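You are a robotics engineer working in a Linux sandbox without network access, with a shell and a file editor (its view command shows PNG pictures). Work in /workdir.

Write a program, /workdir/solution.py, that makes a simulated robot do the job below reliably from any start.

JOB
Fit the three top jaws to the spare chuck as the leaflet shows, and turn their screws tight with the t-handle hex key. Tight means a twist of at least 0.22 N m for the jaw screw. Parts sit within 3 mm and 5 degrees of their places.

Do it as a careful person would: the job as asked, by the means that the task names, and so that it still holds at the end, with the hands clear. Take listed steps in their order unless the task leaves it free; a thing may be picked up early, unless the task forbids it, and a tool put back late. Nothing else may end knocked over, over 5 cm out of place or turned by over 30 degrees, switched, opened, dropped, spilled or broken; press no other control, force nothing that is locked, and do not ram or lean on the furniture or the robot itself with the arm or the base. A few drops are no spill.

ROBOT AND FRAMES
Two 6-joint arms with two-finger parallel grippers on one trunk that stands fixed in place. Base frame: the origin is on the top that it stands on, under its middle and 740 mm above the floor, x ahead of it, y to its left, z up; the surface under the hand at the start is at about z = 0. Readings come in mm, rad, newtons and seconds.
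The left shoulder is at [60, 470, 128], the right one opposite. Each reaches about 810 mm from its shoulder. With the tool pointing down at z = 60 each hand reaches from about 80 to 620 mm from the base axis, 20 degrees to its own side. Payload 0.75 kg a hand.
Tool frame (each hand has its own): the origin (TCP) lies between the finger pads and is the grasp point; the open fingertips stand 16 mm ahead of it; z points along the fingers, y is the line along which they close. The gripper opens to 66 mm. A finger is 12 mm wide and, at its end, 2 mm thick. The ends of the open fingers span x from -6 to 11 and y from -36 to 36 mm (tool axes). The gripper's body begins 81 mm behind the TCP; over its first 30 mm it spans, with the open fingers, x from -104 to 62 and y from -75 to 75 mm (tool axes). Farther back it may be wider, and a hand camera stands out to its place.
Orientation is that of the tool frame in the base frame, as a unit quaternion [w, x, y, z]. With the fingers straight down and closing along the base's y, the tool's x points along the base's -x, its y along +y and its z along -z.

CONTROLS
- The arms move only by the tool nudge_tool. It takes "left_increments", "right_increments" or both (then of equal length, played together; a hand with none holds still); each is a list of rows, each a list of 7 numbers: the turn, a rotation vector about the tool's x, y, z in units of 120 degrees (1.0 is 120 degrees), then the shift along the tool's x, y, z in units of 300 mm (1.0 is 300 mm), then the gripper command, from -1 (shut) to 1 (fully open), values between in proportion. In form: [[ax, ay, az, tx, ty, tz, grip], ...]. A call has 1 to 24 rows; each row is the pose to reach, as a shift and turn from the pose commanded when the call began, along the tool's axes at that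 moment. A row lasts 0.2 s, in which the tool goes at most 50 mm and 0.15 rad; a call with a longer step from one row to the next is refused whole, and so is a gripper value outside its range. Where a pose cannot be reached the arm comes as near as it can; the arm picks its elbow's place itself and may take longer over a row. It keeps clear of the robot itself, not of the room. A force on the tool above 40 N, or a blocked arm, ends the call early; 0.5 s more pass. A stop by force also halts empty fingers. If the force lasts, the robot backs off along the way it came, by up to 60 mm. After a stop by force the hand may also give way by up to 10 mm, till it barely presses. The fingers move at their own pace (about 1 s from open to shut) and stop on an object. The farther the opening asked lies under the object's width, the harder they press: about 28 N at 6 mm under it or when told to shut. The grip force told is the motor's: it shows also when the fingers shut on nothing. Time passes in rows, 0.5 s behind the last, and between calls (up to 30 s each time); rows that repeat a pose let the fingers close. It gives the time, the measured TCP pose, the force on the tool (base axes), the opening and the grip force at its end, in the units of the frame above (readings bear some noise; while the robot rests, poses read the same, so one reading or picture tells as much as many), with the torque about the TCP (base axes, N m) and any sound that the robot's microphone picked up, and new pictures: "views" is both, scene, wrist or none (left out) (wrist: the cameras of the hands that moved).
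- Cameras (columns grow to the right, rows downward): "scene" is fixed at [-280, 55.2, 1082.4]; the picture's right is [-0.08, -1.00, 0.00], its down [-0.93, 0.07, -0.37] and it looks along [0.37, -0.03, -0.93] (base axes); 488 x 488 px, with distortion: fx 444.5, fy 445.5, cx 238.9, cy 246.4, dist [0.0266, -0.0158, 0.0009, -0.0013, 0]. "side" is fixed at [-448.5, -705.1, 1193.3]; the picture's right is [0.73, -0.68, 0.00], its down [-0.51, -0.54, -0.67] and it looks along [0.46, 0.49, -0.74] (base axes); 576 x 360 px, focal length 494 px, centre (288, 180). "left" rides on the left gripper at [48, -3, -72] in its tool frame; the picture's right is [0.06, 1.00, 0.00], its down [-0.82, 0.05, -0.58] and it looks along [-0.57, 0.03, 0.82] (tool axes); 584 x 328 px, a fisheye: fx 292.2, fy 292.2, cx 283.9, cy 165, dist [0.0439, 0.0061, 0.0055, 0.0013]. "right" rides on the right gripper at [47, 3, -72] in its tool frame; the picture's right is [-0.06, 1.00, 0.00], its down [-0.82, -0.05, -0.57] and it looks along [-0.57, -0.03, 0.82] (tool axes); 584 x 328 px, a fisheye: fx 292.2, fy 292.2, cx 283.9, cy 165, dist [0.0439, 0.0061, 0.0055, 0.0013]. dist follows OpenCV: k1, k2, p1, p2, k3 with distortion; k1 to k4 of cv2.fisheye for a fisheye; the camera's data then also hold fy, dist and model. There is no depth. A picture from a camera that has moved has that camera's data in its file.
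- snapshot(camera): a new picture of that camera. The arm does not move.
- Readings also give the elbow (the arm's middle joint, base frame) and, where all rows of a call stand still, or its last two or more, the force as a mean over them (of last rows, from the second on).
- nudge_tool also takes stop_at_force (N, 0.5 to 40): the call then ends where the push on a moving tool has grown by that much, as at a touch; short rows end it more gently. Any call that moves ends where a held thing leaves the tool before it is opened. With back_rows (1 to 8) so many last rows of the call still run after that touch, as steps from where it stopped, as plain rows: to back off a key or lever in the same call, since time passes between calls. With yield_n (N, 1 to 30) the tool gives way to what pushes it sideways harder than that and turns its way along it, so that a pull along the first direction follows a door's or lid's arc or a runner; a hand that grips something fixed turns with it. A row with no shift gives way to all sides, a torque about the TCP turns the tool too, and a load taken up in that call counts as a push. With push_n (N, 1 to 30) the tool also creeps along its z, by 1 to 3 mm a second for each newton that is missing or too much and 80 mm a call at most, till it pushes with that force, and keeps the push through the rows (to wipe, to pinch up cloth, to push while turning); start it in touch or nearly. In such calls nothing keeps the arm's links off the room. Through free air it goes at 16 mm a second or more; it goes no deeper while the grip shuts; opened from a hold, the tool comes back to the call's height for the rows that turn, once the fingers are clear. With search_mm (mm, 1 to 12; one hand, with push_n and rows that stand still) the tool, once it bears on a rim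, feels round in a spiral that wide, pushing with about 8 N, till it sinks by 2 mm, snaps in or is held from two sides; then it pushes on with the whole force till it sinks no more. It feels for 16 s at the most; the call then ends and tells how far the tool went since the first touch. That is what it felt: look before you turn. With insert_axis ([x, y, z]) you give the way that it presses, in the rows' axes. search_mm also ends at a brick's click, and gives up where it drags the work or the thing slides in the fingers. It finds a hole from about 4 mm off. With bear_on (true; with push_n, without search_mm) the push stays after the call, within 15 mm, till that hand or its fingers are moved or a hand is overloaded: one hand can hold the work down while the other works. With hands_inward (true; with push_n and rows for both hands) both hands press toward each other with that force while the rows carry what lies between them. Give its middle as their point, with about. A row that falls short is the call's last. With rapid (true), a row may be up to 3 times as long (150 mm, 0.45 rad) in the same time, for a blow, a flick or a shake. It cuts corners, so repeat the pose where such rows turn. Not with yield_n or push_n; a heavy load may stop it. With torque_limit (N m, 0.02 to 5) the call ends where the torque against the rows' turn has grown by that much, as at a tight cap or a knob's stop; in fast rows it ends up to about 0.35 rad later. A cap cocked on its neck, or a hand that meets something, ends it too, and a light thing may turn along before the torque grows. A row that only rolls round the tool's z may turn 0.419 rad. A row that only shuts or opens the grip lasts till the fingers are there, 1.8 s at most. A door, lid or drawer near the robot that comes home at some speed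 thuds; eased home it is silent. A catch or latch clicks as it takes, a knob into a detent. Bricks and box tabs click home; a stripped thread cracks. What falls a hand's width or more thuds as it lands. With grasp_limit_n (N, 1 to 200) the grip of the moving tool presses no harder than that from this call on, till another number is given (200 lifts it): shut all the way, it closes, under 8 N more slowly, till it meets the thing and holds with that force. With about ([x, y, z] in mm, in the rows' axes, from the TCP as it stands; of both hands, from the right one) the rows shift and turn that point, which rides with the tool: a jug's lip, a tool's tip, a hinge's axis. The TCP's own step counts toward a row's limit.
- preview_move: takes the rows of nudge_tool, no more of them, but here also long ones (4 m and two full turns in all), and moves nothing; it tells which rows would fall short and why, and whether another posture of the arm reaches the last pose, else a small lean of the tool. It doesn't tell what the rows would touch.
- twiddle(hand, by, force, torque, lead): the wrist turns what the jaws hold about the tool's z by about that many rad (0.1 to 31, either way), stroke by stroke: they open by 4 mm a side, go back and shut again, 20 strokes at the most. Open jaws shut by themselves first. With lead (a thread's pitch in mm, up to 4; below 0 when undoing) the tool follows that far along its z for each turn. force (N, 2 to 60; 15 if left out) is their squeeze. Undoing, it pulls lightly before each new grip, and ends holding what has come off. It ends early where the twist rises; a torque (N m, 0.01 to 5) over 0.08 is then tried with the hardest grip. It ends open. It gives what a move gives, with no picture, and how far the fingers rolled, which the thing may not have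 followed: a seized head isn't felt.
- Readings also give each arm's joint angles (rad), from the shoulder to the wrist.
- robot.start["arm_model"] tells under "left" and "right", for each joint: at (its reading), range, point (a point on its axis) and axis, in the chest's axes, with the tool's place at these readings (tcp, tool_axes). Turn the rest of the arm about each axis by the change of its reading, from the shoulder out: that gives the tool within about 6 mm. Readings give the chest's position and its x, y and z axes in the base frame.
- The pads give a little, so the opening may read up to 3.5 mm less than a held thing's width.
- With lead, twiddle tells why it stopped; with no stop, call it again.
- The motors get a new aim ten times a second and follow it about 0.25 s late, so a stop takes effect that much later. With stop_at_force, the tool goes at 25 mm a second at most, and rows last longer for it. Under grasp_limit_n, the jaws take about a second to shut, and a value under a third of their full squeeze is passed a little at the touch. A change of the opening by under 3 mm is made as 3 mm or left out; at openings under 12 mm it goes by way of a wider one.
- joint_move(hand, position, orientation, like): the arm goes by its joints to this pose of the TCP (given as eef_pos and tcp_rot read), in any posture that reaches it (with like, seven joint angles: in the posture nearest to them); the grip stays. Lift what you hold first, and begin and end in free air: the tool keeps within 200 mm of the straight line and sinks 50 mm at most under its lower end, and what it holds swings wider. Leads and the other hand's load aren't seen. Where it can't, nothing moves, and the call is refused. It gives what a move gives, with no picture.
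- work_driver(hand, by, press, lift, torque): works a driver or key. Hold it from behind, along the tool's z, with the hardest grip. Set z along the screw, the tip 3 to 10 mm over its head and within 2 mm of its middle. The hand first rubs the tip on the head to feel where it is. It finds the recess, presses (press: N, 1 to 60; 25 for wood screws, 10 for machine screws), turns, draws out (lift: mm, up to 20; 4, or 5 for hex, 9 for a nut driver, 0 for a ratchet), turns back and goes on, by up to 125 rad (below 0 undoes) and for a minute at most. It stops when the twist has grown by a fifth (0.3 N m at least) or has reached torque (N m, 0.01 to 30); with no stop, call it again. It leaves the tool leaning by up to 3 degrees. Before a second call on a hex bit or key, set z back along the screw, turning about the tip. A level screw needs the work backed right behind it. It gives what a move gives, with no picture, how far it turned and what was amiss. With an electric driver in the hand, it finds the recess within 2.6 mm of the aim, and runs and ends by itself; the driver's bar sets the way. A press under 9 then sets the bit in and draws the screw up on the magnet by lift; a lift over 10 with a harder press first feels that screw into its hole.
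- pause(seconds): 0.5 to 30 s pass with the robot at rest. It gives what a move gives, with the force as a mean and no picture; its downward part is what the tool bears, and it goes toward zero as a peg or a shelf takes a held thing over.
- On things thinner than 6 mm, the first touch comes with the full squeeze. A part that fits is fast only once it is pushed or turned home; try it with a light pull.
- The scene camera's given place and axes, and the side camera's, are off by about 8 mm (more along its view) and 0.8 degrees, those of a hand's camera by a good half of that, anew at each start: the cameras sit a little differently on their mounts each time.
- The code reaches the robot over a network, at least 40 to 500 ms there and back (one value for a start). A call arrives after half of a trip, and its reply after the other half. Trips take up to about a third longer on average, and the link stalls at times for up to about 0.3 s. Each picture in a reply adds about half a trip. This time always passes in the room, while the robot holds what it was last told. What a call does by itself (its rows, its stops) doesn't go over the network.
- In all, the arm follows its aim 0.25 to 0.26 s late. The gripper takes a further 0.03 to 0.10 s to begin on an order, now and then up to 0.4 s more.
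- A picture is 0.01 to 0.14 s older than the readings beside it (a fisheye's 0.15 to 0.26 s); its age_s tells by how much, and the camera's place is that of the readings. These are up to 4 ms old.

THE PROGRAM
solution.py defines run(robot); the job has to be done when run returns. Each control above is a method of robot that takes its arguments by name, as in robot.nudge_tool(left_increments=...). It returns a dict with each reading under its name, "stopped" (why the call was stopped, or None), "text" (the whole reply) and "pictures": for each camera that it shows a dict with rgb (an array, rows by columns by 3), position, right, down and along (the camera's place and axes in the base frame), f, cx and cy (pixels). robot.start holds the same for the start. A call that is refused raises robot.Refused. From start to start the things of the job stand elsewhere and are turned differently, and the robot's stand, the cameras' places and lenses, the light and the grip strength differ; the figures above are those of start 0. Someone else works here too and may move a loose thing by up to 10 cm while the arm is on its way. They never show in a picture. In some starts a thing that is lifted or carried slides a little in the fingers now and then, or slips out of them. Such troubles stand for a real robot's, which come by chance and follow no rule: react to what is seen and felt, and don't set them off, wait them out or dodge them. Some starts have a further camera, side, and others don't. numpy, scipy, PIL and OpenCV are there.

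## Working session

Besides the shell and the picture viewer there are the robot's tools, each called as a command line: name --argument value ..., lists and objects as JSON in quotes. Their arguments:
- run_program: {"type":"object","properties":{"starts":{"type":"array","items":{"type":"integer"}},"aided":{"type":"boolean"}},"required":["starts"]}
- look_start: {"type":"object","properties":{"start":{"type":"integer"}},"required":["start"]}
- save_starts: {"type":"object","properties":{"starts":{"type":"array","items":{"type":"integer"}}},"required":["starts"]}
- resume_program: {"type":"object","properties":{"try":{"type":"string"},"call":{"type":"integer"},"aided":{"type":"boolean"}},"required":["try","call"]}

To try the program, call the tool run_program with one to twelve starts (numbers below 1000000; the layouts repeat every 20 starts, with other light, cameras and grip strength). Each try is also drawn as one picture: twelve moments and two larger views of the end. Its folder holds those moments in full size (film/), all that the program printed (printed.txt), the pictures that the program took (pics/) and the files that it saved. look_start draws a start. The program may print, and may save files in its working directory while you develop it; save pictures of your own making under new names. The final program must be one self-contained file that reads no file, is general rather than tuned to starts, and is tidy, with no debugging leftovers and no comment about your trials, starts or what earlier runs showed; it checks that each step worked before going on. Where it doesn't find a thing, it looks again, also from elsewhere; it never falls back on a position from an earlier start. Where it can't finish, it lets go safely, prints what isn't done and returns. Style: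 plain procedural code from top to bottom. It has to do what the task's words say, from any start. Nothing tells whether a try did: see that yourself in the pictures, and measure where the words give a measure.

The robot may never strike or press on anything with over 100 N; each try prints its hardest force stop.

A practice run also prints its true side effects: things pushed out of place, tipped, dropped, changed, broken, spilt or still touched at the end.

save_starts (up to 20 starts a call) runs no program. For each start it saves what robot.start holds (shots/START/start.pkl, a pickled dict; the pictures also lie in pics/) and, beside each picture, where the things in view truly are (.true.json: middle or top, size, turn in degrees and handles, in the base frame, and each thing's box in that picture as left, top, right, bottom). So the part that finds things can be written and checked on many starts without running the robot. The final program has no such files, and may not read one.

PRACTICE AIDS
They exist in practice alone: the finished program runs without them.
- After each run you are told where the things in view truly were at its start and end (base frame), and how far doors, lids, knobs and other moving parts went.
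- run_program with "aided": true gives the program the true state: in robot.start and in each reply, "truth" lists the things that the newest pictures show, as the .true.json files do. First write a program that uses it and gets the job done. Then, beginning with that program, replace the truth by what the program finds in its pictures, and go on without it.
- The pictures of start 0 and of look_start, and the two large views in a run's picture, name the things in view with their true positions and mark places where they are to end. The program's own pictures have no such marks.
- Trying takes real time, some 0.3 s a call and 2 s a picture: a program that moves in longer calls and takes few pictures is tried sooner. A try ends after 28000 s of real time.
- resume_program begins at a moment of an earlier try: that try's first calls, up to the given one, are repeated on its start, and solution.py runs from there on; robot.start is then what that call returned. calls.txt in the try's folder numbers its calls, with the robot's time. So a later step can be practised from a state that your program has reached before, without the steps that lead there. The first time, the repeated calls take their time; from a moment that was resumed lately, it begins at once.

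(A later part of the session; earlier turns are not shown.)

```bash
cd /workdir && cat src/4_* src/5_*
```

```text
# ------------------------------------------------------------------ arms
# The joints sag and stick, so each is commanded beyond its goal by a lead. Their readings are off by
# constant offsets, which are found from pictures of the chuck.

SHOULDER = {"left": np.array([60.0, 470, 128]), "right": np.array([60.0, -470, 128])}
OTHER = {"left": "right", "right": "left"}
UPPER_ARM, FOREARM, HAND = np.hypot(300, 59.55), 300.0, 199.8
CRANK = np.degrees(np.arctan2(59.55, 300))
JOINT_LOW = np.array([-170, -100, CRANK + 12, -170, 15, -170])
JOINT_HIGH = np.array([170, 67, 172, 170, 122, 170])
ARMS = {}


def forward(hand, q):
    """The tool's pose at these joint angles (degrees)."""
    return (shift(*SHOULDER[hand]) @ turn("z", q[0]) @ turn("y", q[1]) @ shift(59.55, 0, 300) @ turn("y", q[2])
            @ shift(z=FOREARM) @ turn("z", q[3]) @ turn("y", q[4]) @ turn("z", q[5]) @ shift(z=HAND))


def joints(hand, T):
    w = T[:3, 3] - T[:3, 2] * HAND - SHOULDER[hand]
    bend = np.arccos(np.clip((w @ w - UPPER_ARM ** 2 - FOREARM ** 2) / (2 * UPPER_ARM * FOREARM), -1, 1))
    pitch = (np.arctan2(np.hypot(w[0], w[1]), w[2])
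             - np.arctan2(FOREARM * np.sin(bend), UPPER_ARM + FOREARM * np.cos(bend)))
    q = np.degrees([np.arctan2(w[1], w[0]), pitch, bend]) + [0, -CRANK, CRANK]
    M = (turn("z", q[0]) @ turn("y", q[1] + q[2])).T @ T
    wrist = [np.arctan2(M[1, 2], M[0, 2]), np.arccos(np.clip(M[2, 2], -1, 1)), np.arctan2(M[2, 1], -M[2, 0])]
    return np.r_[q, np.degrees(wrist)]


def reachable(hand, T):
    q = joints(hand, T) - ARMS[hand]["offset"]
    return bool((q > JOINT_LOW).all() and (q < JOINT_HIGH).all())


def bend(hand, T):
    """How far the elbow is bent in this pose."""
    return joints(hand, T)[2] - CRANK


def within_reach(hand, T):
    """The pose, leaned toward the shoulder if the arm would have to be straight for it."""
    axis = unit(np.cross(T[:3, 3] - SHOULDER[hand], [0, 0, 1]))
    for degrees in range(20):
        leaned = frame(Rotation.from_rotvec(axis * np.radians(degrees)).as_matrix() @ T[:3, :3], T[:3, 3])
        if bend(hand, leaned) > 22:
            return leaned
    return T


def pose(hand):
    """Where the tool truly is."""
    return forward(hand, ARMS[hand]["q"] + ARMS[hand]["offset"])


def note(reply):
    for hand, arm in ARMS.items():
        w, *xyz = reply[hand + "_tcp_rot"]
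        arm["q"] = joints(hand, frame(Rotation.from_quat([*xyz, w]).as_matrix(), reply[hand + "_eef_pos"]))
        arm["width"] = reply[hand + "_width"]
    return reply


def start_arms(robot):
    for hand in SHOULDER:
        ARMS[hand] = {"offset": np.zeros(6), "bias": np.zeros(6), "side": np.zeros(6), "opening": 66.0,
                      "mount": None, "held": None, "load": None, "sure": False}
    note(robot.start)
    for hand, arm in ARMS.items():
        arm["aim"] = forward(hand, arm["q"])


def lead(q, side):
    """How far a command has to lie from the joints' angles to move each to the given side (-1 to 1)."""
    upper, fore, roll, bend = np.radians([q[1] + CRANK, q[1] + q[2], q[3], q[4]])
    out = UPPER_ARM * np.sin(upper) + FOREARM * np.sin(fore)
    sag = np.array([0, 0.0034 * (72 - out), -0.33, 0.4 * np.sin(fore) * np.sin(bend) * np.sin(roll),
                    -0.3 * (np.cos(fore) * np.sin(bend) + np.sin(fore) * np.cos(bend) * np.cos(roll)), 0])
    return sag + side * np.array([0.13, 0.38 + 0.0014 * out, 0.32, 0.14, 0.19, 0.15])


def rows(hand, poses):
    """The poses as rows. Their turns run on from row to row, also beyond half a circle."""
    out, spin = [], np.zeros(3)
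    for T in poses:
        v = log(inv(ARMS[hand]["aim"]) @ T)
        spin = min(v[:3], v[:3] - 2 * np.pi * unit(v[:3]), key=lambda r: np.linalg.norm(r - spin))
        out.append([float(x) for x in (*spin / np.radians(120), *v[3:] / 300, ARMS[hand]["opening"] / 33 - 1)])
    return out


def send(robot, hand, aims, **options):
    """Plays commanded poses, with rows put in between where a step is long."""
    arm, steps = ARMS[hand], [ARMS[hand]["aim"]]
    for T in aims:
        last = steps[-1]
        v = log(inv(last) @ T)
        count = int(max(np.linalg.norm(v[:3]) / 0.14, np.linalg.norm(v[3:]) / 45)) + 1
        steps += [last @ exp(v * (k + 1) / count) for k in range(count)]
    for k in range(1, len(steps), 24):
        part = steps[k:k + 24]
        reply = note(robot.nudge_tool(**{hand + "_increments": rows(hand, part)}, **options))
        arm["aim"] = part[-1]
        if reply["stopped"] or "push_n" in options or "out of reach" in reply["text"]:
            arm.update(aim=forward(hand, arm["q"]), sure=False)
            break
    if arm["held"] and arm["width"] < 4:
        arm["held"] = None
        raise Slipped(hand)
    return reply


def renew_aim(robot, hand):
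    """Rows count from the commanded pose, which is known only roughly after a stop or a push. This sets it anew."""
    arm = ARMS[hand]
    aim = forward(hand, arm["q"] + lead(arm["q"], 0))
    x, y, z, w = Rotation.from_matrix(aim[:3, :3]).as_quat()
    try:
        note(robot.joint_move(hand=hand, position=aim[:3, 3].tolist(), orientation=[float(v) for v in (w, x, y, z)]))
    except robot.Refused:
        return
    arm.update(aim=aim, sure=True, bias=np.zeros(6), side=np.zeros(6))


def follow(robot, hand, path, free=True, **options):
    """Leads the arm through true joint angles. In free air it learns from how far it ends off."""
    arm, aims = ARMS[hand], []
    last = arm["q"]
    for q in np.array(path) - arm["offset"]:
        arm["side"] = np.clip(arm["side"] + np.clip((q - last) / 0.08, -2, 2), -1, 1)
        if not aims:
            aims.append(forward(hand, last + arm["bias"] + lead(last, arm["side"])))
        aims.append(forward(hand, q + arm["bias"] + lead(q, arm["side"])))
        last = q
    reply = send(robot, hand, aims, **options)
    if free and not reply["stopped"] and "out of reach" not in reply["text"]:
        arm["bias"] += 0.35 * np.clip(last - arm["q"], -2, 2)
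    return reply


def swing(robot, hand, T):
    """A long move through free air, straight in the joints."""
    a, b = joints(hand, pose(hand)), joints(hand, T)
    count = int(np.max(np.abs(b - a) / [4, 4, 4, 6, 6, 7])) + 2
    return follow(robot, hand, [a + (b - a) * s for s in np.r_[np.arange(1, count) / (count - 0.5), 1]])


def glide(robot, hand, T, step=8.0, **options):
    """A straight move of so many mm a row."""
    start = pose(hand)
    v = log(inv(start) @ T)
    count = int(max(np.linalg.norm(v[3:]), np.linalg.norm(v[:3]) * 200) / step) + 1
    return follow(robot, hand, [joints(hand, start @ exp(v * (k + 1) / count)) for k in range(count)], **options)


def settle(robot, hand, T, tolerance=1.0, point=(0, 0, 14), tries=6):
    """Glides again and again till a point of the tool is near enough to where the pose T puts it."""
    for _ in range(tries):
        miss = apply(pose(hand), point) - apply(T, point)
        if np.linalg.norm(miss) < tolerance and np.linalg.norm(log(inv(pose(hand)) @ T)[:3]) < 0.02:
            return True
        glide(robot, hand, T)
    return np.linalg.norm(apply(pose(hand), point) - apply(T, point)) < tolerance


def roll(robot, hand, degrees, step=8, drift=(0, 0, 0), **options):
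    """Turns the tool about its z by so many degrees a row, while it drifts along the base's axes."""
    start, count = ARMS[hand]["aim"], int(abs(degrees) / step) + 1
    return send(robot, hand, [shift(*np.multiply(drift, s)) @ start @ turn("z", degrees * s)
                              for s in np.arange(1, count + 1) / count], **options)


def set_fingers(robot, hand, opening):
    ARMS[hand].update(opening=float(opening), held=None)
    send(robot, hand, [ARMS[hand]["aim"]] * 2)
    return ARMS[hand]["width"]


def look(robot, hand):
    arm = ARMS[hand]
    note(robot.pause(seconds=0.5))
    view = dict(robot.snapshot(camera=hand)["pictures"][hand], hand=hand, q=arm["q"], width=arm["width"], blocked=[])
    view["smooth"] = cv2.GaussianBlur(view["rgb"].astype(np.float32), (0, 0), 0.6)
    if arm["mount"] is not None:
        view["tool"] = pose(hand)
        view["camera"] = view["tool"] @ arm["mount"]
        view["blocked"] = placed(finger_shape(arm["width"]), inv(arm["mount"]))["solids"]
    return view


# ------------------------------------------------------------------ finding things

REST = {"left": shift(200, 300, 230) @ turn("z", 120) @ down(), "right": shift(200, -330, 230) @ turn("z", -120) @ down()}
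ON_TABLE = (0.6, 0.6, 180, 40, 40, 3)
STANDS = {"screw": box(-18, 18, -24, 24, 0, RACK_HEIGHT - 4), "key": box(-20, 20, -20, 20, 0, 34)}
CORES = {"nut": [(x, y, z) for x in (-12, -8, 8, 12) for y in (-3, 3) for z in (3, 9, 15)],
         "jaw": [(x, y, z) for x in (-20, -8, 4, 26) for y in (-10, 0, 10) for z in (6, 22)],
         "screw": [(0, 0, z) for z in range(3, 29, 2)], "key": [(x, 0, 91) for x in range(-35, 36, 5)]}


def hover(x, y, z, heading, tilt=0):
    return shift(x, y, z) @ turn("z", heading) @ down(tilt)


def clear_leaflet(robot):
    """Takes both hands up and back from where they start, then to their own sides."""
    for hand, side in (("right", -1), ("left", 1)):
        T = pose(hand)
        glide(robot, hand, shift(-20, 30 * side, max(0, 290 - T[2, 3])) @ T, step=20)
        glide(robot, hand, shift(min(0, 220 - pose(hand)[0, 3]), 40 * side, 0) @ pose(hand), step=30)
        swing(robot, hand, REST[hand])
        renew_aim(robot, hand)


def calibrate_mount(robot, hand):
    """Finds how the camera sits on the hand from the outline of the fingers."""
    for attempt in range(4):
        views = []
        for opening in (26, 66):
            set_fingers(robot, hand, opening)
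            views.append(look(robot, hand))
        view = views[-1]
        axes = Rotation.from_matrix(np.column_stack([view["right"], view["down"], view["along"]])).as_matrix()
        told = inv(frame(axes, view["position"])) @ forward(hand, view["q"])
        outlines = [shape([], [finger_shape(v["width"])["edges"]]) for v in views]
        T = slide(view, outlines[-1], [told @ shift(z=z) for z in range(-12, 13, 3)], 32)[0]
        shares = []
        for k in (1, 0, 1, 0):
            T, share, _ = fit(views[k], outlines[k], T, told, (0.3, 0.3, 0.3, 6, 6, 6))
            shares.append(share)
        if min(shares[2:]) > 0.8:
            ARMS[hand]["mount"] = inv(T)
            return
        swing(robot, hand, REST[hand] @ shift(-15 * attempt, 0, 20) @ turn("z", 25 * (attempt + 1)))
    raise Failed(f"the {hand} camera does not show its fingers")


def search_chuck(view):
    for centre in find_rings(view, CHUCK_HEIGHT - 8, 81, 3, cell=4):
        T, share, H = locate(view, CHUCK, shift(*centre[:2], CHUCK_HEIGHT), (5, 5, 180, 50, 50, 15), 20,
                             [turn("z", a) @ shift(z=z) for a in range(-60, 60, 5) for z in (-8, 8)])
        T, share, H = locate(view, CHUCK, T, (5, 5, 10, 20, 20, 15))
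        if share > 0.6:
            return T, H
    return None


def calibrate_arms(robot):
    """Looks at the chuck from several sides with each hand. Gives its pose and sets the joints' offsets."""
    sightings = []
    for hand, side in (("left", 1), ("right", -1)):
        for x, y in ((170, 40), (170, 140), (220, 40), (120, 100), (170, -20)):
            swing(robot, hand, hover(x, y * side, 225, 180 - 25 * side, -5))
            view = look(robot, hand)
            found = search_chuck(view)
            if found:
                break
        else:
            raise Failed("the chuck was not found")
        chuck = found[0]
        sightings.append((hand, view["q"], inv(view["tool"]) @ chuck, found[1]))
        for heading, tilt, back in ((90, 0, 0), (90, 30, -30), (10, 10, 0)):
            T = shift(*chuck[:2, 3], 175) @ turn("z", heading * side) @ shift(-back) @ down(tilt)
            while not reachable(hand, T):
                T = shift(y=10 * side) @ T
            swing(robot, hand, T)
            view = look(robot, hand)
            T, share, H = locate(view, CHUCK, chuck, (3, 3, 5, 20, 20, 15), 40,
                                 [turn("z", a) @ shift(z=z) for a in (-3, 0, 3) for z in (-6, 0, 6)])
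            if share > 0.6:
                sightings.append((hand, view["q"], inv(view["tool"]) @ T, H))
        swing(robot, hand, shift(z=50) @ pose(hand))
        swing(robot, hand, REST[hand])

    def unpack(x):
        return shift(x[0], x[1], CHUCK_HEIGHT) @ turn("z", x[2]), {"left": x[3:9], "right": x[9:]}

    def misfit(x):
        chuck, offsets = unpack(x)
        out = [x[3:] / np.tile([1.0, 0.7, 0.8, 2.0, 2.0, 1.5], 2)]
        for hand, q, seen, H in sightings:
            T = forward(hand, q + offsets[hand]) @ seen
            T = T @ turn("z", 120 * np.round((x[2] - yaw_of(T)) / 120))
            noise = np.linalg.inv(H) + np.diag([0.003] * 3 + [0.6] * 3) ** 2
            out.append(np.linalg.solve(np.linalg.cholesky(noise), log(inv(T) @ chuck)))
        return np.concatenate(out)

    chuck, offsets = unpack(least_squares(misfit, np.r_[chuck[:2, 3], yaw_of(chuck), np.zeros(12)], loss="soft_l1").x)
    for hand, offset in offsets.items():
        ARMS[hand]["offset"] = offset
    return chuck


def find_leaflet(picture):
    """The leaflet's pose in the scene picture: where its front is much whiter than what lies round it."""
    white = cv2.GaussianBlur(picture["rgb"].min(2).astype(np.float32), (0, 0), 1.5)
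    camera = inv(frame(np.column_stack([picture["right"], picture["down"], picture["along"]]), picture["position"]))
    places = np.array([(x, y, 0) for x in range(300, 580, 4) for y in range(-220, 221, 5)])
    found = []
    for yaw in range(-30, 31, 2):
        shades = []
        for out in (-8, 8):
            corners = [(-96.5 + 0.364 * z, side * (210 + out), z)
                       for side, z in ((-1, 250), (-1, -out), (1, -out), (1, 250))]
            border = np.vstack([line(a, b, 16)[:, :3] for a, b in zip(corners, corners[1:])])
            P = apply(camera, places[:, None] + apply(turn("z", yaw), border))
            shades.append(sample(white, P[..., :2] / P[..., 2:] * picture["f"] + [picture["cx"], picture["cy"]]))
        score = np.clip(shades[0] - shades[1], -40, 40).mean(1)
        found.append((score.max(), shift(*places[score.argmax()]) @ turn("z", yaw)))
    return max(found, key=lambda item: item[0])[1]


def is_brass(view, T):
    rgb = colours(view, T, [(x, y, z) for x in (-12, -8, 8, 12) for y in (-3, 3) for z in (3, 10, 17)])
    return np.percentile(rgb[:, 2] / rgb[:, 1], 35) < 0.82 and np.median(rgb[:, 1]) > 35


def search_parts(view, kind, chuck):
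    """The nuts or jaws that stand on the table in this view, found by their holes. The clearest come first."""
    model, hole, radius, turns = {"nut": (NUT, (0, 0, 18.3), 4.7, 180), "jaw": (JAW, (15.1, 0, 27.8), 9.2, 360)}[kind]
    found = []
    for centre in find_rings(view, hole[2], radius, 12):
        if np.abs(centre[:2] - chuck[:2, 3]).max() < 90 or np.linalg.norm(centre - view["camera"][:3, 3]) > 330:
            continue
        T, share, _ = locate(view, model, shift(*centre[:2]), ON_TABLE, 3,
                             [turn("z", a) @ shift(-hole[0]) for a in range(0, turns, 10)])
        shown = in_sight(view, apply(inv(view["camera"]) @ T, model["edges"][:, :3])).mean()
        if share > 0.62 and shown > 0.6 and (kind == "jaw" or is_brass(view, T)):
            found.append((share, level(T)))
    parts = []
    for _, T in sorted(found, key=lambda item: -item[0]):
        if all(apart(T, other) > 18 for other in parts):
            parts.append(T)
    return parts


def search_screws(view, chuck):
    """The screws that stand in the rack, found by their heads."""
    screws = []
    for centre in find_rings(view, 36, 8, 8):
        if np.abs(centre[:2] - chuck[:2, 3]).max() < 90 or np.linalg.norm(centre - view["camera"][:3, 3]) > 300:
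            continue
        T, share, _ = locate(view, SCREW_HEAD, shift(*centre - [0, 0, 30]), ON_TABLE, 12)
        if share > 0.68 and all(apart(T, other) > 14 for other in screws):
            screws.append(shift(*T[:3, 3]))
    return screws


def search_key(view):
    """The key that stands in its holder, found by its red handle: a list of one pose or none."""
    rgb = view["smooth"]
    red = (rgb[..., 0] > 1.9 * rgb[..., 1:].max(2)) & (rgb[..., 0] > 45)
    count, labels, stats, _ = cv2.connectedComponentsWithStats(red.astype(np.uint8))
    for label in 1 + np.argsort(-stats[1:, cv2.CC_STAT_AREA])[:3]:
        pixels = np.argwhere(labels == label)[:, ::-1]
        eye, sight = view["camera"][:3, 3], rays(view, pixels) @ view["camera"][:3, :3].T
        if len(pixels) < 150 or sight[:, 2].max() > -0.3:
            continue
        points = eye + sight * (100 - eye[2]) / sight[:, 2:]
        along = np.linalg.eigh(np.cov(points.T))[1][:, -1]
        guess = shift(*points.mean(0)[:2], 6) @ turn("z", np.degrees(np.arctan2(along[1], along[0])))
        T, share, _ = locate(view, KEY, guess, (0.6, 0.6, 10, 20, 20, 3), 40, [turn("z", a) for a in (-6, 0, 6)])
        if share > 0.55:
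            return [level(T)]
    return []


def coloured_like(rgb, kind):
    """Which pixels have a colour that this kind of thing may have, as against the wooden table's."""
    r, g, b = np.moveaxis(rgb + 1, 2, 0)
    wood = (r > 1.15 * g) & (g > 1.15 * b) & (r > 50)
    table = np.median(rgb[wood], axis=0) if wood.any() else np.array([170, 125, 85])
    redness, blueness, light = r / g * table[1] / table[0], b / g * table[1] / table[2], g / table[1]
    return {"nut": ((redness < 0.94) | (light < 0.55)) & (blueness < 1.08),
            "jaw": (blueness > 1.2) & (redness > 0.6) & (light > 0.55), "screw": light < 0.55, "key": (redness > 1.3) & (light > 0.1)}[kind]


def floors_under(world, point, kind):
    """The heights of what a thing may lie on at this place."""
    off = point[:2] - world["chuck"][:2, 3]
    if np.linalg.norm(off) < 80:
        return [FACE_HEIGHT]
    if np.abs(off).max() < 95:
        return [PLATE_HEIGHT]
    return [0, RACK_HEIGHT] if kind == "screw" and gap(np.array([[*point[:2], 5]]), world["stands"]) < 0 else [0]


def search_fallen(view, world, kind):
    """The clearest thing of this kind that is not known yet and lies any way up: a list of one pose or none."""
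    model, eye, found = MODELS[kind], view["camera"][:3, 3], []
    size = {"nut": 8, "jaw": 16, "screw": 7, "key": 9}[kind]
    mask = coloured_like(view["smooth"], kind).astype(np.float32)
    blobs = cv2.GaussianBlur(mask, (0, 0), 0.8 * size) - cv2.GaussianBlur(mask, (0, 0), 2.4 * size)
    peaks = np.argwhere((blobs == cv2.dilate(blobs, np.ones((3 * size, 3 * size)))) & (blobs > 0.15))
    known = parts_around(world) + ROBOT[:2]
    for v, u in sorted(peaks, key=lambda p: -blobs[p[0], p[1]])[:12]:
        ray = view["camera"][:3, :3] @ rays(view, [(u, v)])[0]
        for floor in (0, PLATE_HEIGHT, RACK_HEIGHT, FACE_HEIGHT):
            point = eye + ray * (floor + size - eye[2]) / min(ray[2], -0.01)
            if (floor not in floors_under(world, point, kind) or np.linalg.norm(point - eye) > 330
                    or not in_sight(view, apply(inv(view["camera"]), [point]))[0]
                    or hidden(point[None], eye, known, 3)[0]):
                continue
            for rest in RESTS[kind]:
                middle = apply(rest, (0, 0, 91))[0] if kind == "key" else 0
                T, share, _ = locate(view, placed(model, rest), shift(*point[:2], floor), ON_TABLE, 2 * size,
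                                     [turn("z", a) @ shift(-middle) for a in range(0, 360, 10)])
                inside = apply(inv(view["camera"]) @ T @ rest, CORES[kind])
                if (abs(T[2, 3] - floor) < 4 and in_sight(view, inside).mean() > 0.75
                        and sample(mask, project(view, inside)).mean() > 0.55):
                    found.append((share, level(T) @ rest))
                    dp("   fallen?", kind, round(share, 2), P(level(T) @ rest)) if share > 0.55 else 0
    return [T for share, T in sorted(found, key=lambda item: -item[0])[:1] if share > 0.64]


def see_loose(view, kind, T, pixels):
    """Measures anew where a loose part lies. Gives its pose, or None if it is not there."""
    base, is_round = shift(*T[:3, 3]), kind == "screw" and abs(T[2, 2]) > 0.9
    model = placed(SCREW_HEAD if is_round else MODELS[kind], inv(base) @ T)
    found, share, _ = locate(view, model, base, ON_TABLE, pixels, [turn("z", a) for a in (-8, 0, 8)])
    if share < 0.5 or apart(found, base) > 14:
        return None
    return (shift(*found[:3, 3]) if is_round else level(found)) @ inv(base) @ T


def note_parts(view, world):
    """Brings the lists of loose things up to date with what stands upright in this view."""
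    if view["hand"] == "left":
        found = {kind: search_parts(view, kind, world["chuck"]) for kind in ("nut", "jaw")}
    else:
        found = {"screw": search_screws(view, world["chuck"]), "key": world["key"] or search_key(view)}
    for kind, seen in found.items():
        if kind in STANDS:
            world["stands"] += [STANDS[kind] @ inv(shift(*T[:2, 3])) for T in seen
                                if gap(np.array([[*T[:2, 3], 10]]), world["stands"]) > -8]
        world[kind] = seen + [T for T in world[kind] if all(apart(T, other) > 14 for other in seen)]


def lookouts(world, hand):
    """Places (x, y, heading) from which to look: first round where a thing was last had, then all over the hand's side."""
    y0, side = world["chuck"][1, 3], np.sign(SHOULDER[hand][1])
    near = [(x + dx, y + side * dy, side * heading) for x, y in world["lost"][-1:] for dx, dy, heading in (
        (0, 0, 90), (20, 0, 170), (40, 0, 10), (40, -60, 90), (40, 60, 90), (110, 0, 10))]
    if hand == "left":
        return near + [(150, 280, 10), (170, 240, 170), (150, 330, 90), (90, 210, 110), (220, 350, 80), (150, 180, 10),
                       (220, 170, 80), (160, 370, 170), (220, 440, 80), (170, 380, 10), (170, 140, 170), (80, 290, 110),
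                       (110, 120, 60), (170, y0 + 40, 120), (170, y0 - 40, 120), (20, 200, 120)]
    return near + [(x, y0 + y, heading) for x, y, heading in (
        (60, -240, 190), (150, -240, 190), (110, -270, 270), (150, -330, 190), (150, -170, 200), (220, -250, 270),
        (70, -140, 270), (230, -140, 270), (170, -40, 240), (170, 40, 240), (10, -240, 240), (230, -350, 270))]


def survey(robot, world, hand, wanted):
    """Looks over the table till as many things of each kind are known as wanted."""
    def missing():
        return [kind for kind, count in wanted.items() if len(world[kind]) < count]

    ARMS[hand]["opening"] = 66
    for x, y, heading in lookouts(world, hand):
        if not missing():
            break
        T = hover(x, y, 155 if hand == "left" else 175, heading, -5)
        if room([T], 66, [leaflet_solid(world)] + parts_around(world)) > 5 and travel(robot, world, hand, T):
            view = look(robot, hand)
            note_parts(view, world)
            for kind in missing() if world["lost"] else ():
                world[kind] += search_fallen(view, world, kind)
    world["lost"] = [REST[hand][:2, 3]] if missing() else []
```

```bash
cd /workdir && cat src/6_* src/7_*
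```

```text
# ------------------------------------------------------------------ moving among things

ROBOT = [drum(56, 0, 45), drum(32, 0, 120)] + [solid @ inv(shift(*place[:2])) for place in SHOULDER.values()
                                               for solid in (drum(112, 0, 20), drum(90, 0, 175))]


def hand_points(opening):
    """Points all over the hand, in the tool's frame."""
    h = opening / 2
    points = [(x, side * y, 13.8 - 53.8 * s) for s in np.linspace(0, 1, 12) for side in (1, -1)
              for x in (8.3 + 10.7 * s, 3.4 - 4.5 * s, -1.5 - 19.8 * s) for y in (h + 4 * s, h + 2 + 23.2 * s)]
    for bounds in (((-29, 29), (-h - 27, h + 27), (-66, -38)), ((-25, 25), (-76, 76), (-105, -66)),
                   ((20, 62), (-12, 12), (-90, -62)), ((-104, -25), (-24, 24), (-145, -85)),
                   ((-35, 35), (-35, 35), (-235, -105))):
        grid = np.meshgrid(*[np.linspace(a, b, int((b - a) / 16) + 2) for a, b in bounds])
        points += list(np.stack(grid, -1).reshape(-1, 3))
    return np.array(points)


def leaflet_solid(world):
    """The leaflet, made larger by what its place may be off."""
    return hull([(x, y, z) for y in (-230, 230) for x, z in ((-118, 0), (118, 0), (-20, 275), (20, 275))]) @ inv(world["leaflet"])


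def furniture(world):
    chuck = inv(shift(*world["chuck"][:2, 3]))
    return (ROBOT + world["stands"] + [box(20, 84, -16, 16, -22, 3) @ inv(slot["pose"]) for slot in world["slots"]]
            + [leaflet_solid(world), drum(84, 0, FACE_HEIGHT - 2) @ chuck, box(-96, 96, -96, 96, 0, PLATE_HEIGHT - 1) @ chuck])


def parts_around(world, but=None):
    things = [(model, T) for kind, model in MODELS.items() for T in world[kind] if T is not but]
    things += [(MODELS[kind], slot["pose"] @ seat) for slot in world["slots"] for kind, seat in SEATS.items() if slot[kind]]
    return [solid @ inv(T) for model, T in things for solid in model["solids"]]


def room(poses, opening, solids):
    """How far the hand keeps from the solids in these poses."""
    points = hand_points(opening)
    return gap(np.vstack([apply(T, points) for T in poses]), solids)


def between(hand, A, B, count):
    a, b = joints(hand, A), joints(hand, B)
    return [forward(hand, a + (b - a) * (k + 1) / count) for k in range(count)]


def allowed(robot, hand, poses):
    """Whether the arm can pass through these poses, clear of the robot itself, with the fingers as they stand."""
    aims = [forward(hand, joints(hand, T) - ARMS[hand]["offset"]) for T in poses]
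    try:
        return "every row is in reach" in robot.preview_move(**{hand + "_increments": rows(hand, aims)})["text"]
    except robot.Refused:
        return False


def route(robot, world, hand, T, then=()):
    """Waypoints up, over and down to T that keep clear of things, or None. then: poses that are to follow."""
    arm = ARMS[hand]
    height = max([210 if arm["held"] == "key" else 175] + [key[2, 3] + 130 for key in world["key"] if key[2, 3] > 50])
    up, over = (within_reach(hand, shift(z=max(0, height - X[2, 3])) @ X) for X in (pose(hand), T))
    if not all(reachable(hand, X) for X in (over, T, *then)):
        return None
    hub = np.r_[0.8 * REST[hand][:2, 3], height + 20]
    for middle in ([], [frame(up[:3, :3], hub), frame(over[:3, :3], hub)]):
        stops = [up, *middle, over]
        path = [X for A, B in zip(stops, stops[1:]) for X in between(hand, A, B, 5)]
        least = min(10, room([up, over], 66, furniture(world)) - 2)
        if (all(reachable(hand, X) for X in middle) and room(path, 66, furniture(world)) > max(least, -5)
                and allowed(robot, hand, [up, *path, T, *then])):
            return stops + [T]
    return None


def travel(robot, world, hand, T):
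    stops = route(robot, world, hand, T)
    if stops is None:
        return False
    if stops[0][2, 3] > pose(hand)[2, 3] + 3:
        glide(robot, hand, stops[0], step=15)
    if pose(hand)[2, 3] < stops[0][2, 3] - 25:
        return False
    if not ARMS[hand]["sure"]:
        renew_aim(robot, hand)
    for X in stops[1:-1]:
        swing(robot, hand, X)
    glide(robot, hand, T, step=12)
    return True


def rest(robot, world, hand):
    if apart(pose(hand), REST[hand]) > 30 and not travel(robot, world, hand, REST[hand]):
        raise Failed(f"the {hand} hand finds no way clear of the work")


# ------------------------------------------------------------------ taking hold of things
# A grip is (cost, a turn that leaves the part looking the same, the tool's pose on the part so turned, its width there).

def opening_for(width):
    return min(width + 16, 66)


def ready_fingers(robot, hand, opening):
    """Sets the empty fingers, so that previews count with this opening."""
    if abs(ARMS[hand]["width"] - opening) > 3:
        set_fingers(robot, hand, opening)
    ARMS[hand]["opening"] = opening


def grip_options(world, hand, T, grips):
    """The grips that fit a part as it lies, each with a score for the room that it leaves the hand."""
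    solids, options = furniture(world) + parts_around(world, but=T), []
    for cost, flip, grip, width in grips:
        line_in = [T @ flip @ grip @ shift(z=-d) for d in (55, 25, 0)]
        if lean_of(line_in[2]) > 136.5 and reachable(hand, line_in[2]):
            space = room(line_in, opening_for(width), solids)
            if space > 1:
                options.append((min(space, 12) + 0.01 * min(space, 50) - cost, T, T @ flip, grip, width))
    return options


def choose_grip(robot, world, hand, options):
    """The best of the options that the arm can get to and lift from: (listed pose, pose, grip, width) or None."""
    for _, listed, T, grip, width in sorted(options, key=lambda item: -item[0])[:24]:
        ready_fingers(robot, hand, opening_for(width))
        lifts = [within_reach(hand, shift(z=z) @ T @ grip) for z in (-4, 50, 100, 150)]
        if route(robot, world, hand, T @ grip @ shift(z=-55), lifts):
            return listed, T, grip, width
    return None


def load(hand):
    """Where the held thing is."""
    return pose(hand) @ ARMS[hand]["load"]


def see_load(view, spread=(0.7, 15, 0.7, 5, 0.5, 5)):
    """Measures how the held thing lies in the fingers, and adds it to what blocks the view.

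    Gives the share of its edges that were found.
    """
    arm = ARMS[view["hand"]]
    model, pads, guess = MODELS[arm["held"]], np.array([3.4, 0, 10]), view["tool"] @ arm["load"]
    T, share, _ = locate(view, model, guess, spread)
    for enough, slides in ((0.7, (-3, 0, 3)), (0.5, range(-31, -3, 4))):
        if share < enough:
            moved = [inv(arm["load"]) @ shift(*pads) @ turn("y", a) @ shift(*-pads) @ arm["load"] @ shift(z=z)
                     for a in range(-30, 31, 6) for z in slides]
            T, share, _ = max((T, share, None), locate(view, model, guess, spread, 20, moved), key=lambda item: item[1])
    if share > 0.5:
        arm["load"] = inv(view["tool"]) @ T
    view["blocked"] = behind(view, [(model, view["tool"] @ arm["load"])])["blocked"]
    return share


def has_slid(hand, before, mm, degrees):
    """Whether the held thing lies farther than that from how it lay before, as seen at the fingertips."""
    off = log(shift(-3.4, 0, -12) @ ARMS[hand]["load"] @ inv(before) @ shift(3.4, 0, 12))
    dp("  slid", off[3:], round(np.degrees(np.linalg.norm(off[:3]))))
    return np.linalg.norm(off[3:]) > mm or np.linalg.norm(off[:3]) > np.radians(degrees)


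def grasp(robot, hand, kind, T, width):
    """Shuts the fingers on the thing whose pose is T. Gives whether they stop at its width."""
    ARMS[hand]["load"] = inv(pose(hand)) @ T
    if -3.7 < set_fingers(robot, hand, 0) - width < 1.5:
        ARMS[hand]["held"] = kind
    return ARMS[hand]["held"] is not None


def close_in(robot, hand, kind, T, grip):
    """Brings the open fingers round a part, looking at it anew on the way. Gives its pose, or None."""
    for distance, pixels in ((20, 40), (0, 12)):
        T = see_loose(look(robot, hand), kind, T, pixels)
        if T is None:
            return None
        glide(robot, hand, T @ grip @ shift(z=-distance), step=6)
    seen = see_loose(look(robot, hand), kind, T, 6)
    dp("  close", seen is not None and P(inv(T) @ seen))
    if seen is not None and np.linalg.norm(seen[:3, 3] - T[:3, 3]) < 4:
        T = seen
    settle(robot, hand, T @ grip, tries=4)
    return T if np.linalg.norm(log(inv(pose(hand)) @ T @ grip)[3:]) < 4 else None


def pick(robot, world, hand, kind, choice):
    """Takes a loose part and lifts it. Gives whether it is seen in the fingers."""
    listed, part, grip, width = choice
    if not travel(robot, world, hand, part @ grip @ shift(z=-55)):
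        return False
    world[kind] = [T for T in world[kind] if T is not listed]
    seen = close_in(robot, hand, kind, part, grip)
    if seen is not None:
        if grasp(robot, hand, kind, seen, width):
            glide(robot, hand, shift(z=25 if kind == "screw" else 12) @ pose(hand), step=4)
            if see_load(look(robot, hand)) > 0.5 and not has_slid(hand, inv(grip), 4, 14):
                return True
            glide(robot, hand, seen @ grip, step=4, free=False)
        set_fingers(robot, hand, opening_for(width))
    glide(robot, hand, within_reach(hand, part @ grip @ shift(z=-80)))
    world["lost"].append(part[:2, 3])
    return False


def lower_into(robot, hand, place, above, needed, overtravel=3):
    """Lowers the held thing onto its place from so high above. Where it is held up, it tries again close by.

    Gives whether it got down to the needed height.
    """
    arm = ARMS[hand]
    for x, y in [(0, 0), (0, 0), *ring(0.9, 0, 4)[:, :2], *ring(1.8, 0, 7)[:, :2]]:
        settle(robot, hand, place @ shift(x, y, above) @ inv(arm["load"]), 0.8, arm["load"][:3, 3], 4)
        before = inv(place) @ load(hand)
        glide(robot, hand, place @ shift(x, y, -overtravel) @ inv(arm["load"]), step=1.5, free=False)
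        dp("lower", P(before), P(inv(place) @ load(hand)))
        if (inv(place) @ load(hand))[2, 3] < needed:
            return True
        glide(robot, hand, place @ shift(x, y, above + 3) @ inv(arm["load"]), step=2)
        see_load(look(robot, hand))
    return False


# ------------------------------------------------------------------ parts that lie awkwardly or have fallen over

# Where each kind can be held to move it: (point, turn of the fingers' line about its z, width, cost).
HOLDS = {"nut": [((0, 0, 9), 90, 30, 0)] + [((x, 0, 15.5), 0, 11.5, abs(x) / 3) for x in (0, -8, 8)],
         "jaw": [((-2, 0, 19), 0, 29.8, 0), ((-2, 0, 18), 90, 63, 8)],
         "screw": [((0, 0, 25), 0, 15.6, 0)]}


def best_tilt(kind, in_hand):
    """The tool's tilt at which to let go of a held part, so that it comes to rest the best way up that it can.

    Gives a cost, that tilt and the lean at which the part will rest.
    """
    rests = [lean_of(T) for T in RESTS[kind]]
    leans = [(tilt, lean_of(down(tilt) @ in_hand)) for tilt in range(-38, 39, 2)]
    return min((abs(lean - rest) + 0.4 * abs(rest - rests[0]), tilt, rest) for tilt, lean in leans for rest in rests)


def moving_grips(kind, T):
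    """Grips from above on a part as it lies. Those cost less by which it can be set down the right way up."""
    grips, floor = [], apply(T, points_of(MODELS[kind]))[:, 2].min()
    for point, across, width, cost in HOLDS[kind]:
        hold = T @ shift(*point) @ turn("z", across)
        if abs(hold[2, 1]) < 0.3:
            for heading in yaw_of(hold @ turn("z", 90)) + np.array([-90, 90]):
                for tilt in (0, 12, -12, 25, -25, 32, -32, 38, -38):
                    tool = shift(*hold[:3, 3]) @ turn("z", heading) @ down(tilt) @ shift(-3.4, 0, -10.8)
                    low = apply(tool, [(-1.5, 0, 13.8), (8.3, 0, 13.8)])[:, 2].min()
                    grip = inv(T) @ shift(z=max(0, floor + 1.5 - low)) @ tool
                    missing = best_tilt(kind, inv(grip))[0]
                    grips.append((cost + 0.8 * max(missing - 15, 0) + 0.05 * abs(tilt), np.eye(4), grip, width))
    return grips


def put_down(robot, world, hand, grips=()):
    """Sets the held part on a free place of the table, where one of the grips will fit it."""
    arm, kind = ARMS[hand], ARMS[hand]["held"]
    _, tilt, lean = best_tilt(kind, arm["load"])
    points = apply(down(tilt) @ arm["load"], points_of(MODELS[kind]))
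    tool = shift(*-points.mean(0)[:2], -points[:, 2].min()) @ down(tilt)
    resting = tool @ arm["load"] if lean > 1 else shift(z=-(tool @ arm["load"])[2, 3]) @ level(tool @ arm["load"])
    if lean > 1 and kind != "screw":
        grips = moving_grips(kind, resting)
    opening, solids = opening_for(arm["width"]), furniture(world) + parts_around(world)
    spots = [(x, y * np.sign(SHOULDER[hand][1]), 5) for x in range(60, 301, 20) for y in range(130, 421, 20)]
    spots.sort(key=lambda p: 0.03 * np.hypot(p[0] - 170, abs(p[1]) - 240) - min(gap(np.array([p]), solids), 70))
    options = []
    for x, y, _ in spots[:16:3]:
        for heading in range(0, 360, 30):
            T = shift(x, y) @ turn("z", heading) @ tool
            space = room([T, T @ shift(z=-40)], opening, solids)
            if space > 4 and reachable(hand, T):
                later = [option[0] for option in grip_options(world, hand, T @ inv(tool) @ resting, grips)]
                options.append((min(space, 15) + max(later, default=-50), T))
    for _, T in sorted(options, key=lambda item: -item[0])[:24]:
        if route(robot, world, hand, shift(z=20) @ T, [shift(z=-4) @ T]) and travel(robot, world, hand, shift(z=20) @ T):
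            dp("put down", P(T @ arm["load"]), tilt, lean)
            glide(robot, hand, shift(z=-1.5) @ T, step=3, free=False)
            set_fingers(robot, hand, opening)
            glide(robot, hand, T @ shift(z=-55))
            world["lost"].append((T @ arm["load"])[:2, 3])
            return
    raise Failed(f"there is no free place to put a {kind} down")


def fetch(robot, world, hand, kind, grips):
    """Tries once to take a part by one of the grips. If none fits, it moves the part or what lies next to it instead.

    Gives whether the hand holds a part by one of the grips.
    """
    choice = choose_grip(robot, world, hand, [o for T in world[kind] for o in grip_options(world, hand, T, grips)])
    if choice:
        return pick(robot, world, hand, kind, choice)
    for wanted in world[kind]:
        moving = moving_grips(kind, wanted)
        count = len(grip_options(world, hand, wanted, moving))
        in_the_way = [(other, T) for other in HOLDS for T in world[other] if count < len(
            grip_options({**world, other: [X for X in world[other] if X is not T]}, hand, wanted, moving))]
        for other, T in [(kind, wanted)] + in_the_way:
            choice = choose_grip(robot, world, hand, grip_options(world, hand, T, moving_grips(other, T)))
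            if choice:
                if pick(robot, world, hand, other, choice):
                    put_down(robot, world, hand, grips if other == kind else ())
                return False
    world["lost"] += [T[:2, 3] for T in world[kind]]
    world[kind] = []
    return False


# ------------------------------------------------------------------ nuts and jaws

def on_chuck(world, slot):
    """What has been fitted so far, as (model, pose) pairs, when this slot is seen at this pose."""
    out = []
    for other in world["slots"]:
        T = slot @ turn("z", 120 * np.round((yaw_of(other["pose"]) - yaw_of(slot)) / 120))
        out += [(model, T @ seat) for name, model, seat in (("nut", NUT, NUT_SEAT), ("jaw", JAW, JAW_SEAT))
                if other[name]]
    return out


def see_slot(view, world, slot):
    """The slot's pose as this view has it, which is what counts for a hand in this posture."""
    T, share, _ = locate(behind(view, on_chuck(world, slot)), CHUCK, slot, (0.6, 0.6, 1.5, 4, 4, 2.5), 12)
    return T if share > 0.55 else slot


def nut_at(slot, depth, side=0, height=0, cant=0):
    """A nut whose lower left front corner lies so deep in the slot. Canted (0 to 1), that corner leads."""
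    corner = shift(15, 8.3, 0)
    return (slot @ NUT_SEAT @ shift(depth - 29.1, side, height) @ corner @ turn("z", -7 * cant) @ turn("y", -10 * cant)
            @ inv(corner))


def nut_corner(slot, T):
    """Depth, side and height of that corner for a nut whose pose is T."""
    return apply(inv(nut_at(slot, 0)) @ T, (15, 8.3, 0)) - (15, 8.3, 0)


def nut_grips(robot, world, slot):
    """Grips by the back of the neck, from either end, with which the hand can get to the slot.

    Those that leave little room to the robot's post cost more.
    """
    ready_fingers(robot, "left", opening_for(11.5))
    grips = []
    for cost, tilt, x in ((0, 33, -4), (0.5, 38, -4), (1, 27, -4), (2, 43, -3), (3, 40, -1), (4, 20, -4), (7, 10, -4)):
        grip = shift(x, 0, 10.7) @ down(tilt) @ shift(-8.3, 0, -13.8)
        for extra, depth in ((0, -12), (5, -6)):
            poses = [nut_at(slot, *place) @ grip for place in ((25, 0, 32, 1), (depth, 0, 20, 1), (depth, 0, -2, 1), (16,))]
            if room(poses, 24, [leaflet_solid(world)]) > 0 and route(robot, world, "left", poses[0], poses[1:]):
                grips += [(cost + extra, turn("z", flip), grip, 11.5) for flip in (0, 180)]
                break
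    return grips


def start_nut(robot, world, slot):
    """Slides the held nut into the slot as far as the fingers allow. Gives the slot's pose, or None.

    The leading corner goes into the open middle of the slot's mouth and is then drawn to its floor and wall.
    """
    hand, arm = "left", ARMS["left"]

    def tool(*place):
        return nut_at(slot, *place) @ inv(arm["load"])

    def corner():
        return nut_corner(slot, load(hand))

    if not travel(robot, world, hand, tool(25, 0, 32, 1)):
        return None
    taken = arm["load"]
    press = min(5, 5 * (apart(pose(hand), shift(*SHOULDER[hand])) / 480) ** 2)
    for attempt in range(7):
        view = look(robot, hand)
        if see_load(view) < 0.5 or has_slid(hand, taken, 4, 18):
            break
        slot = see_slot(view, world, slot)
        dp("corner", corner(), P(inv(arm["load"])), P(slot))
        if not allowed(robot, hand, [tool(-4, -2.5, 4.5, 1), tool(5, 0, -2, 1), tool(12, 0, 0, 0)]):
            dp("not allowed")
            break
        if attempt == 0:
            glide(robot, hand, tool(-5.5, -2.5, 22, 1))
        glide(robot, hand, tool(-5.5, -2.5, 4.5, 1), step=5)
        if attempt == 0:
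            continue
        settle(robot, hand, tool(-3, -2.5, 4.5, 1), 1.8, apply(arm["load"], (15, 8.3, 0)))
        dp("  settled", corner())
        glide(robot, hand, tool(3.5, -2.5, 4.5, 1), step=1.5, free=False)
        dp("  touch", corner())
        for extra in (0, 3):
            glide(robot, hand, tool(4.5, -2.5, -press - extra, 1), step=1.5, free=False)
            dp("  floor", corner())
            if corner()[2] < 1.8:
                break
        glide(robot, hand, tool(5, 5, 1 - press - extra, 1), step=1.5, free=False)
        dp("  drawn", corner())
        if corner()[2] < -2:
            press *= 0.6
        if np.abs(corner()[1:]).max() < 2.3:
            glide(robot, hand, tool(9, 3, -press / 2, 0.6), step=1.5, free=False)
            dp("  in", corner())
            glide(robot, hand, tool(17, 0, 0, 0), step=1.5, free=False)
            dp("  home", corner())
            if corner()[0] > 8.5 and np.abs(corner()[1:]).max() < 2.5:
                return slot
        glide(robot, hand, shift(*slot[:3, 0] * (corner()[0] + 5.5)) @ pose(hand), step=2)
    return None


def see_nut(view, slot):
    """How deep the nut lies in the slot, or None if it does not show there."""
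    guess = nut_at(slot, 20)
    T, share, _ = locate(behind(view, [(CHUCK, slot)]), NUT, guess, (1.5, 3, 2, 20, 0.6, 0.5), 3,
                         [shift(x) for x in range(-12, 11, 2)])
    top = colours(view, T, [(x, y, 18.3) for x in (-12, -8, 8, 12) for y in (-3, 3)])
    dp("see_nut", round(share, 2), nut_corner(slot, T), np.median(top, 0))
    return nut_corner(slot, T)[0] if share > 0.3 and np.median(top[:, 2] / top[:, 1]) < 0.8 else None


def push_nut_home(robot, world, slot):
    """Lets go of the nut and pushes it to the slot's end with the shut fingers."""
    hand, arm = "left", ARMS["left"]
    depth = nut_corner(slot, load(hand))[0]
    tilt = 180 - lean_of(inv(arm["load"])) - 8
    pusher = shift(-15 - 7.3 * np.tan(np.radians(tilt + 11.3)), 0, 11) @ down(tilt) @ shift(-8.3, 0, -13.8)
    set_fingers(robot, hand, 25)
    glide(robot, hand, nut_at(slot, depth - 4, 0, 2) @ pusher, step=3)
    settle(robot, hand, nut_at(slot, depth - 4) @ pusher, 1.7, tries=3)
    set_fingers(robot, hand, 0)
    for beyond in (6, 9, 11, 13):
        glide(robot, hand, nut_at(slot, 29.1 + beyond) @ pusher, step=2, free=False)
        dp("pushed", nut_corner(slot, pose(hand) @ inv(pusher)))
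        glide(robot, hand, nut_at(slot, 24) @ pusher, step=3)
        view = look(robot, hand)
        slot = see_slot(view, world, slot)
        depth = see_nut(view, slot)
        if depth is not None and depth > 28.4:
            break
    glide(robot, hand, shift(z=45) @ pose(hand))
    if depth is None:
        view = look(robot, hand)
        depth = see_nut(view, see_slot(view, world, slot))
    if depth is not None and depth < 28:
        raise Failed("a T-nut sticks in its slot")
    return depth is not None


def set_nut(robot, world, slot):
    seen = start_nut(robot, world, slot)
    return seen is not None and push_nut_home(robot, world, seen)


def jaw_grips(robot, world, slot):
    """Grips across the jaw, over its weight, with which the hand can get to its seat."""
    ready_fingers(robot, "left", opening_for(29.8))
    grips = []
    ways = (180, 10), (180, 20), (180, 0), (0, 10), (0, 0), (180, 28), (180, -10), (0, 20), (0, -10)
    for rank, (heading, tilt) in enumerate(ways):
        grip = shift(-2, 0, 21) @ turn("z", heading) @ down(tilt) @ shift(-2, 0, -2)
        poses = [slot @ shift(z=z) @ JAW_SEAT @ grip for z in (50, -2)]
        if room(poses, 44, [leaflet_solid(world)] + parts_around(world)) > 3 and route(robot, world, "left", poses[0], poses[1:]):
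            grips.append((0.7 * rank, np.eye(4), grip, 29.8))
    return grips


def seated(slot, T):
    """Whether a jaw with this pose sits on the master jaw."""
    off = log(inv(slot @ JAW_SEAT) @ T)
    return np.linalg.norm(off[:3]) < np.radians(4) and np.linalg.norm(off[3:5]) < 2 and off[5] < 2.2


def set_jaw(robot, world, slot):
    """Sets the held jaw on its master jaw. Gives whether it sits there."""
    hand, arm = "left", ARMS["left"]
    if not travel(robot, world, hand, slot @ shift(z=48) @ JAW_SEAT @ inv(arm["load"])):
        return False
    for height in (14, 7, None):
        view = look(robot, hand)
        if see_load(view) < 0.5:
            return False
        slot = see_slot(view, world, slot)
        dp("jaw at", P(inv(slot @ JAW_SEAT) @ load(hand)), P(slot), P(inv(arm["load"])))
        if height:
            glide(robot, hand, slot @ shift(z=height) @ JAW_SEAT @ inv(arm["load"]))
    for _ in range(3):
        if not lower_into(robot, hand, slot @ JAW_SEAT, 5.5, 1.3):
            return False
        view = look(robot, hand)
        see_load(view)
        slot = see_slot(view, world, slot)
        dp("jaw pressed", P(inv(slot @ JAW_SEAT) @ load(hand)))
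        if seated(slot, load(hand)):
            break
        glide(robot, hand, shift(z=7) @ pose(hand), step=3)
    else:
        return False
    set_fingers(robot, hand, 44)
    glide(robot, hand, shift(z=30) @ pose(hand))
    view = look(robot, hand)
    slot = see_slot(behind(view, [(JAW, slot @ JAW_SEAT)]), world, slot)
    T, share, _ = locate(view, JAW, slot @ JAW_SEAT, (4, 4, 4, 3, 3, 3), 10)
    dp("jaw sits", round(share, 2), P(inv(slot @ JAW_SEAT) @ T))
    glide(robot, hand, shift(z=20) @ pose(hand))
    if share > 0.45 and not seated(slot, T):
        world["jaw"].insert(0, T)
    return share > 0.45 and seated(slot, T)
```

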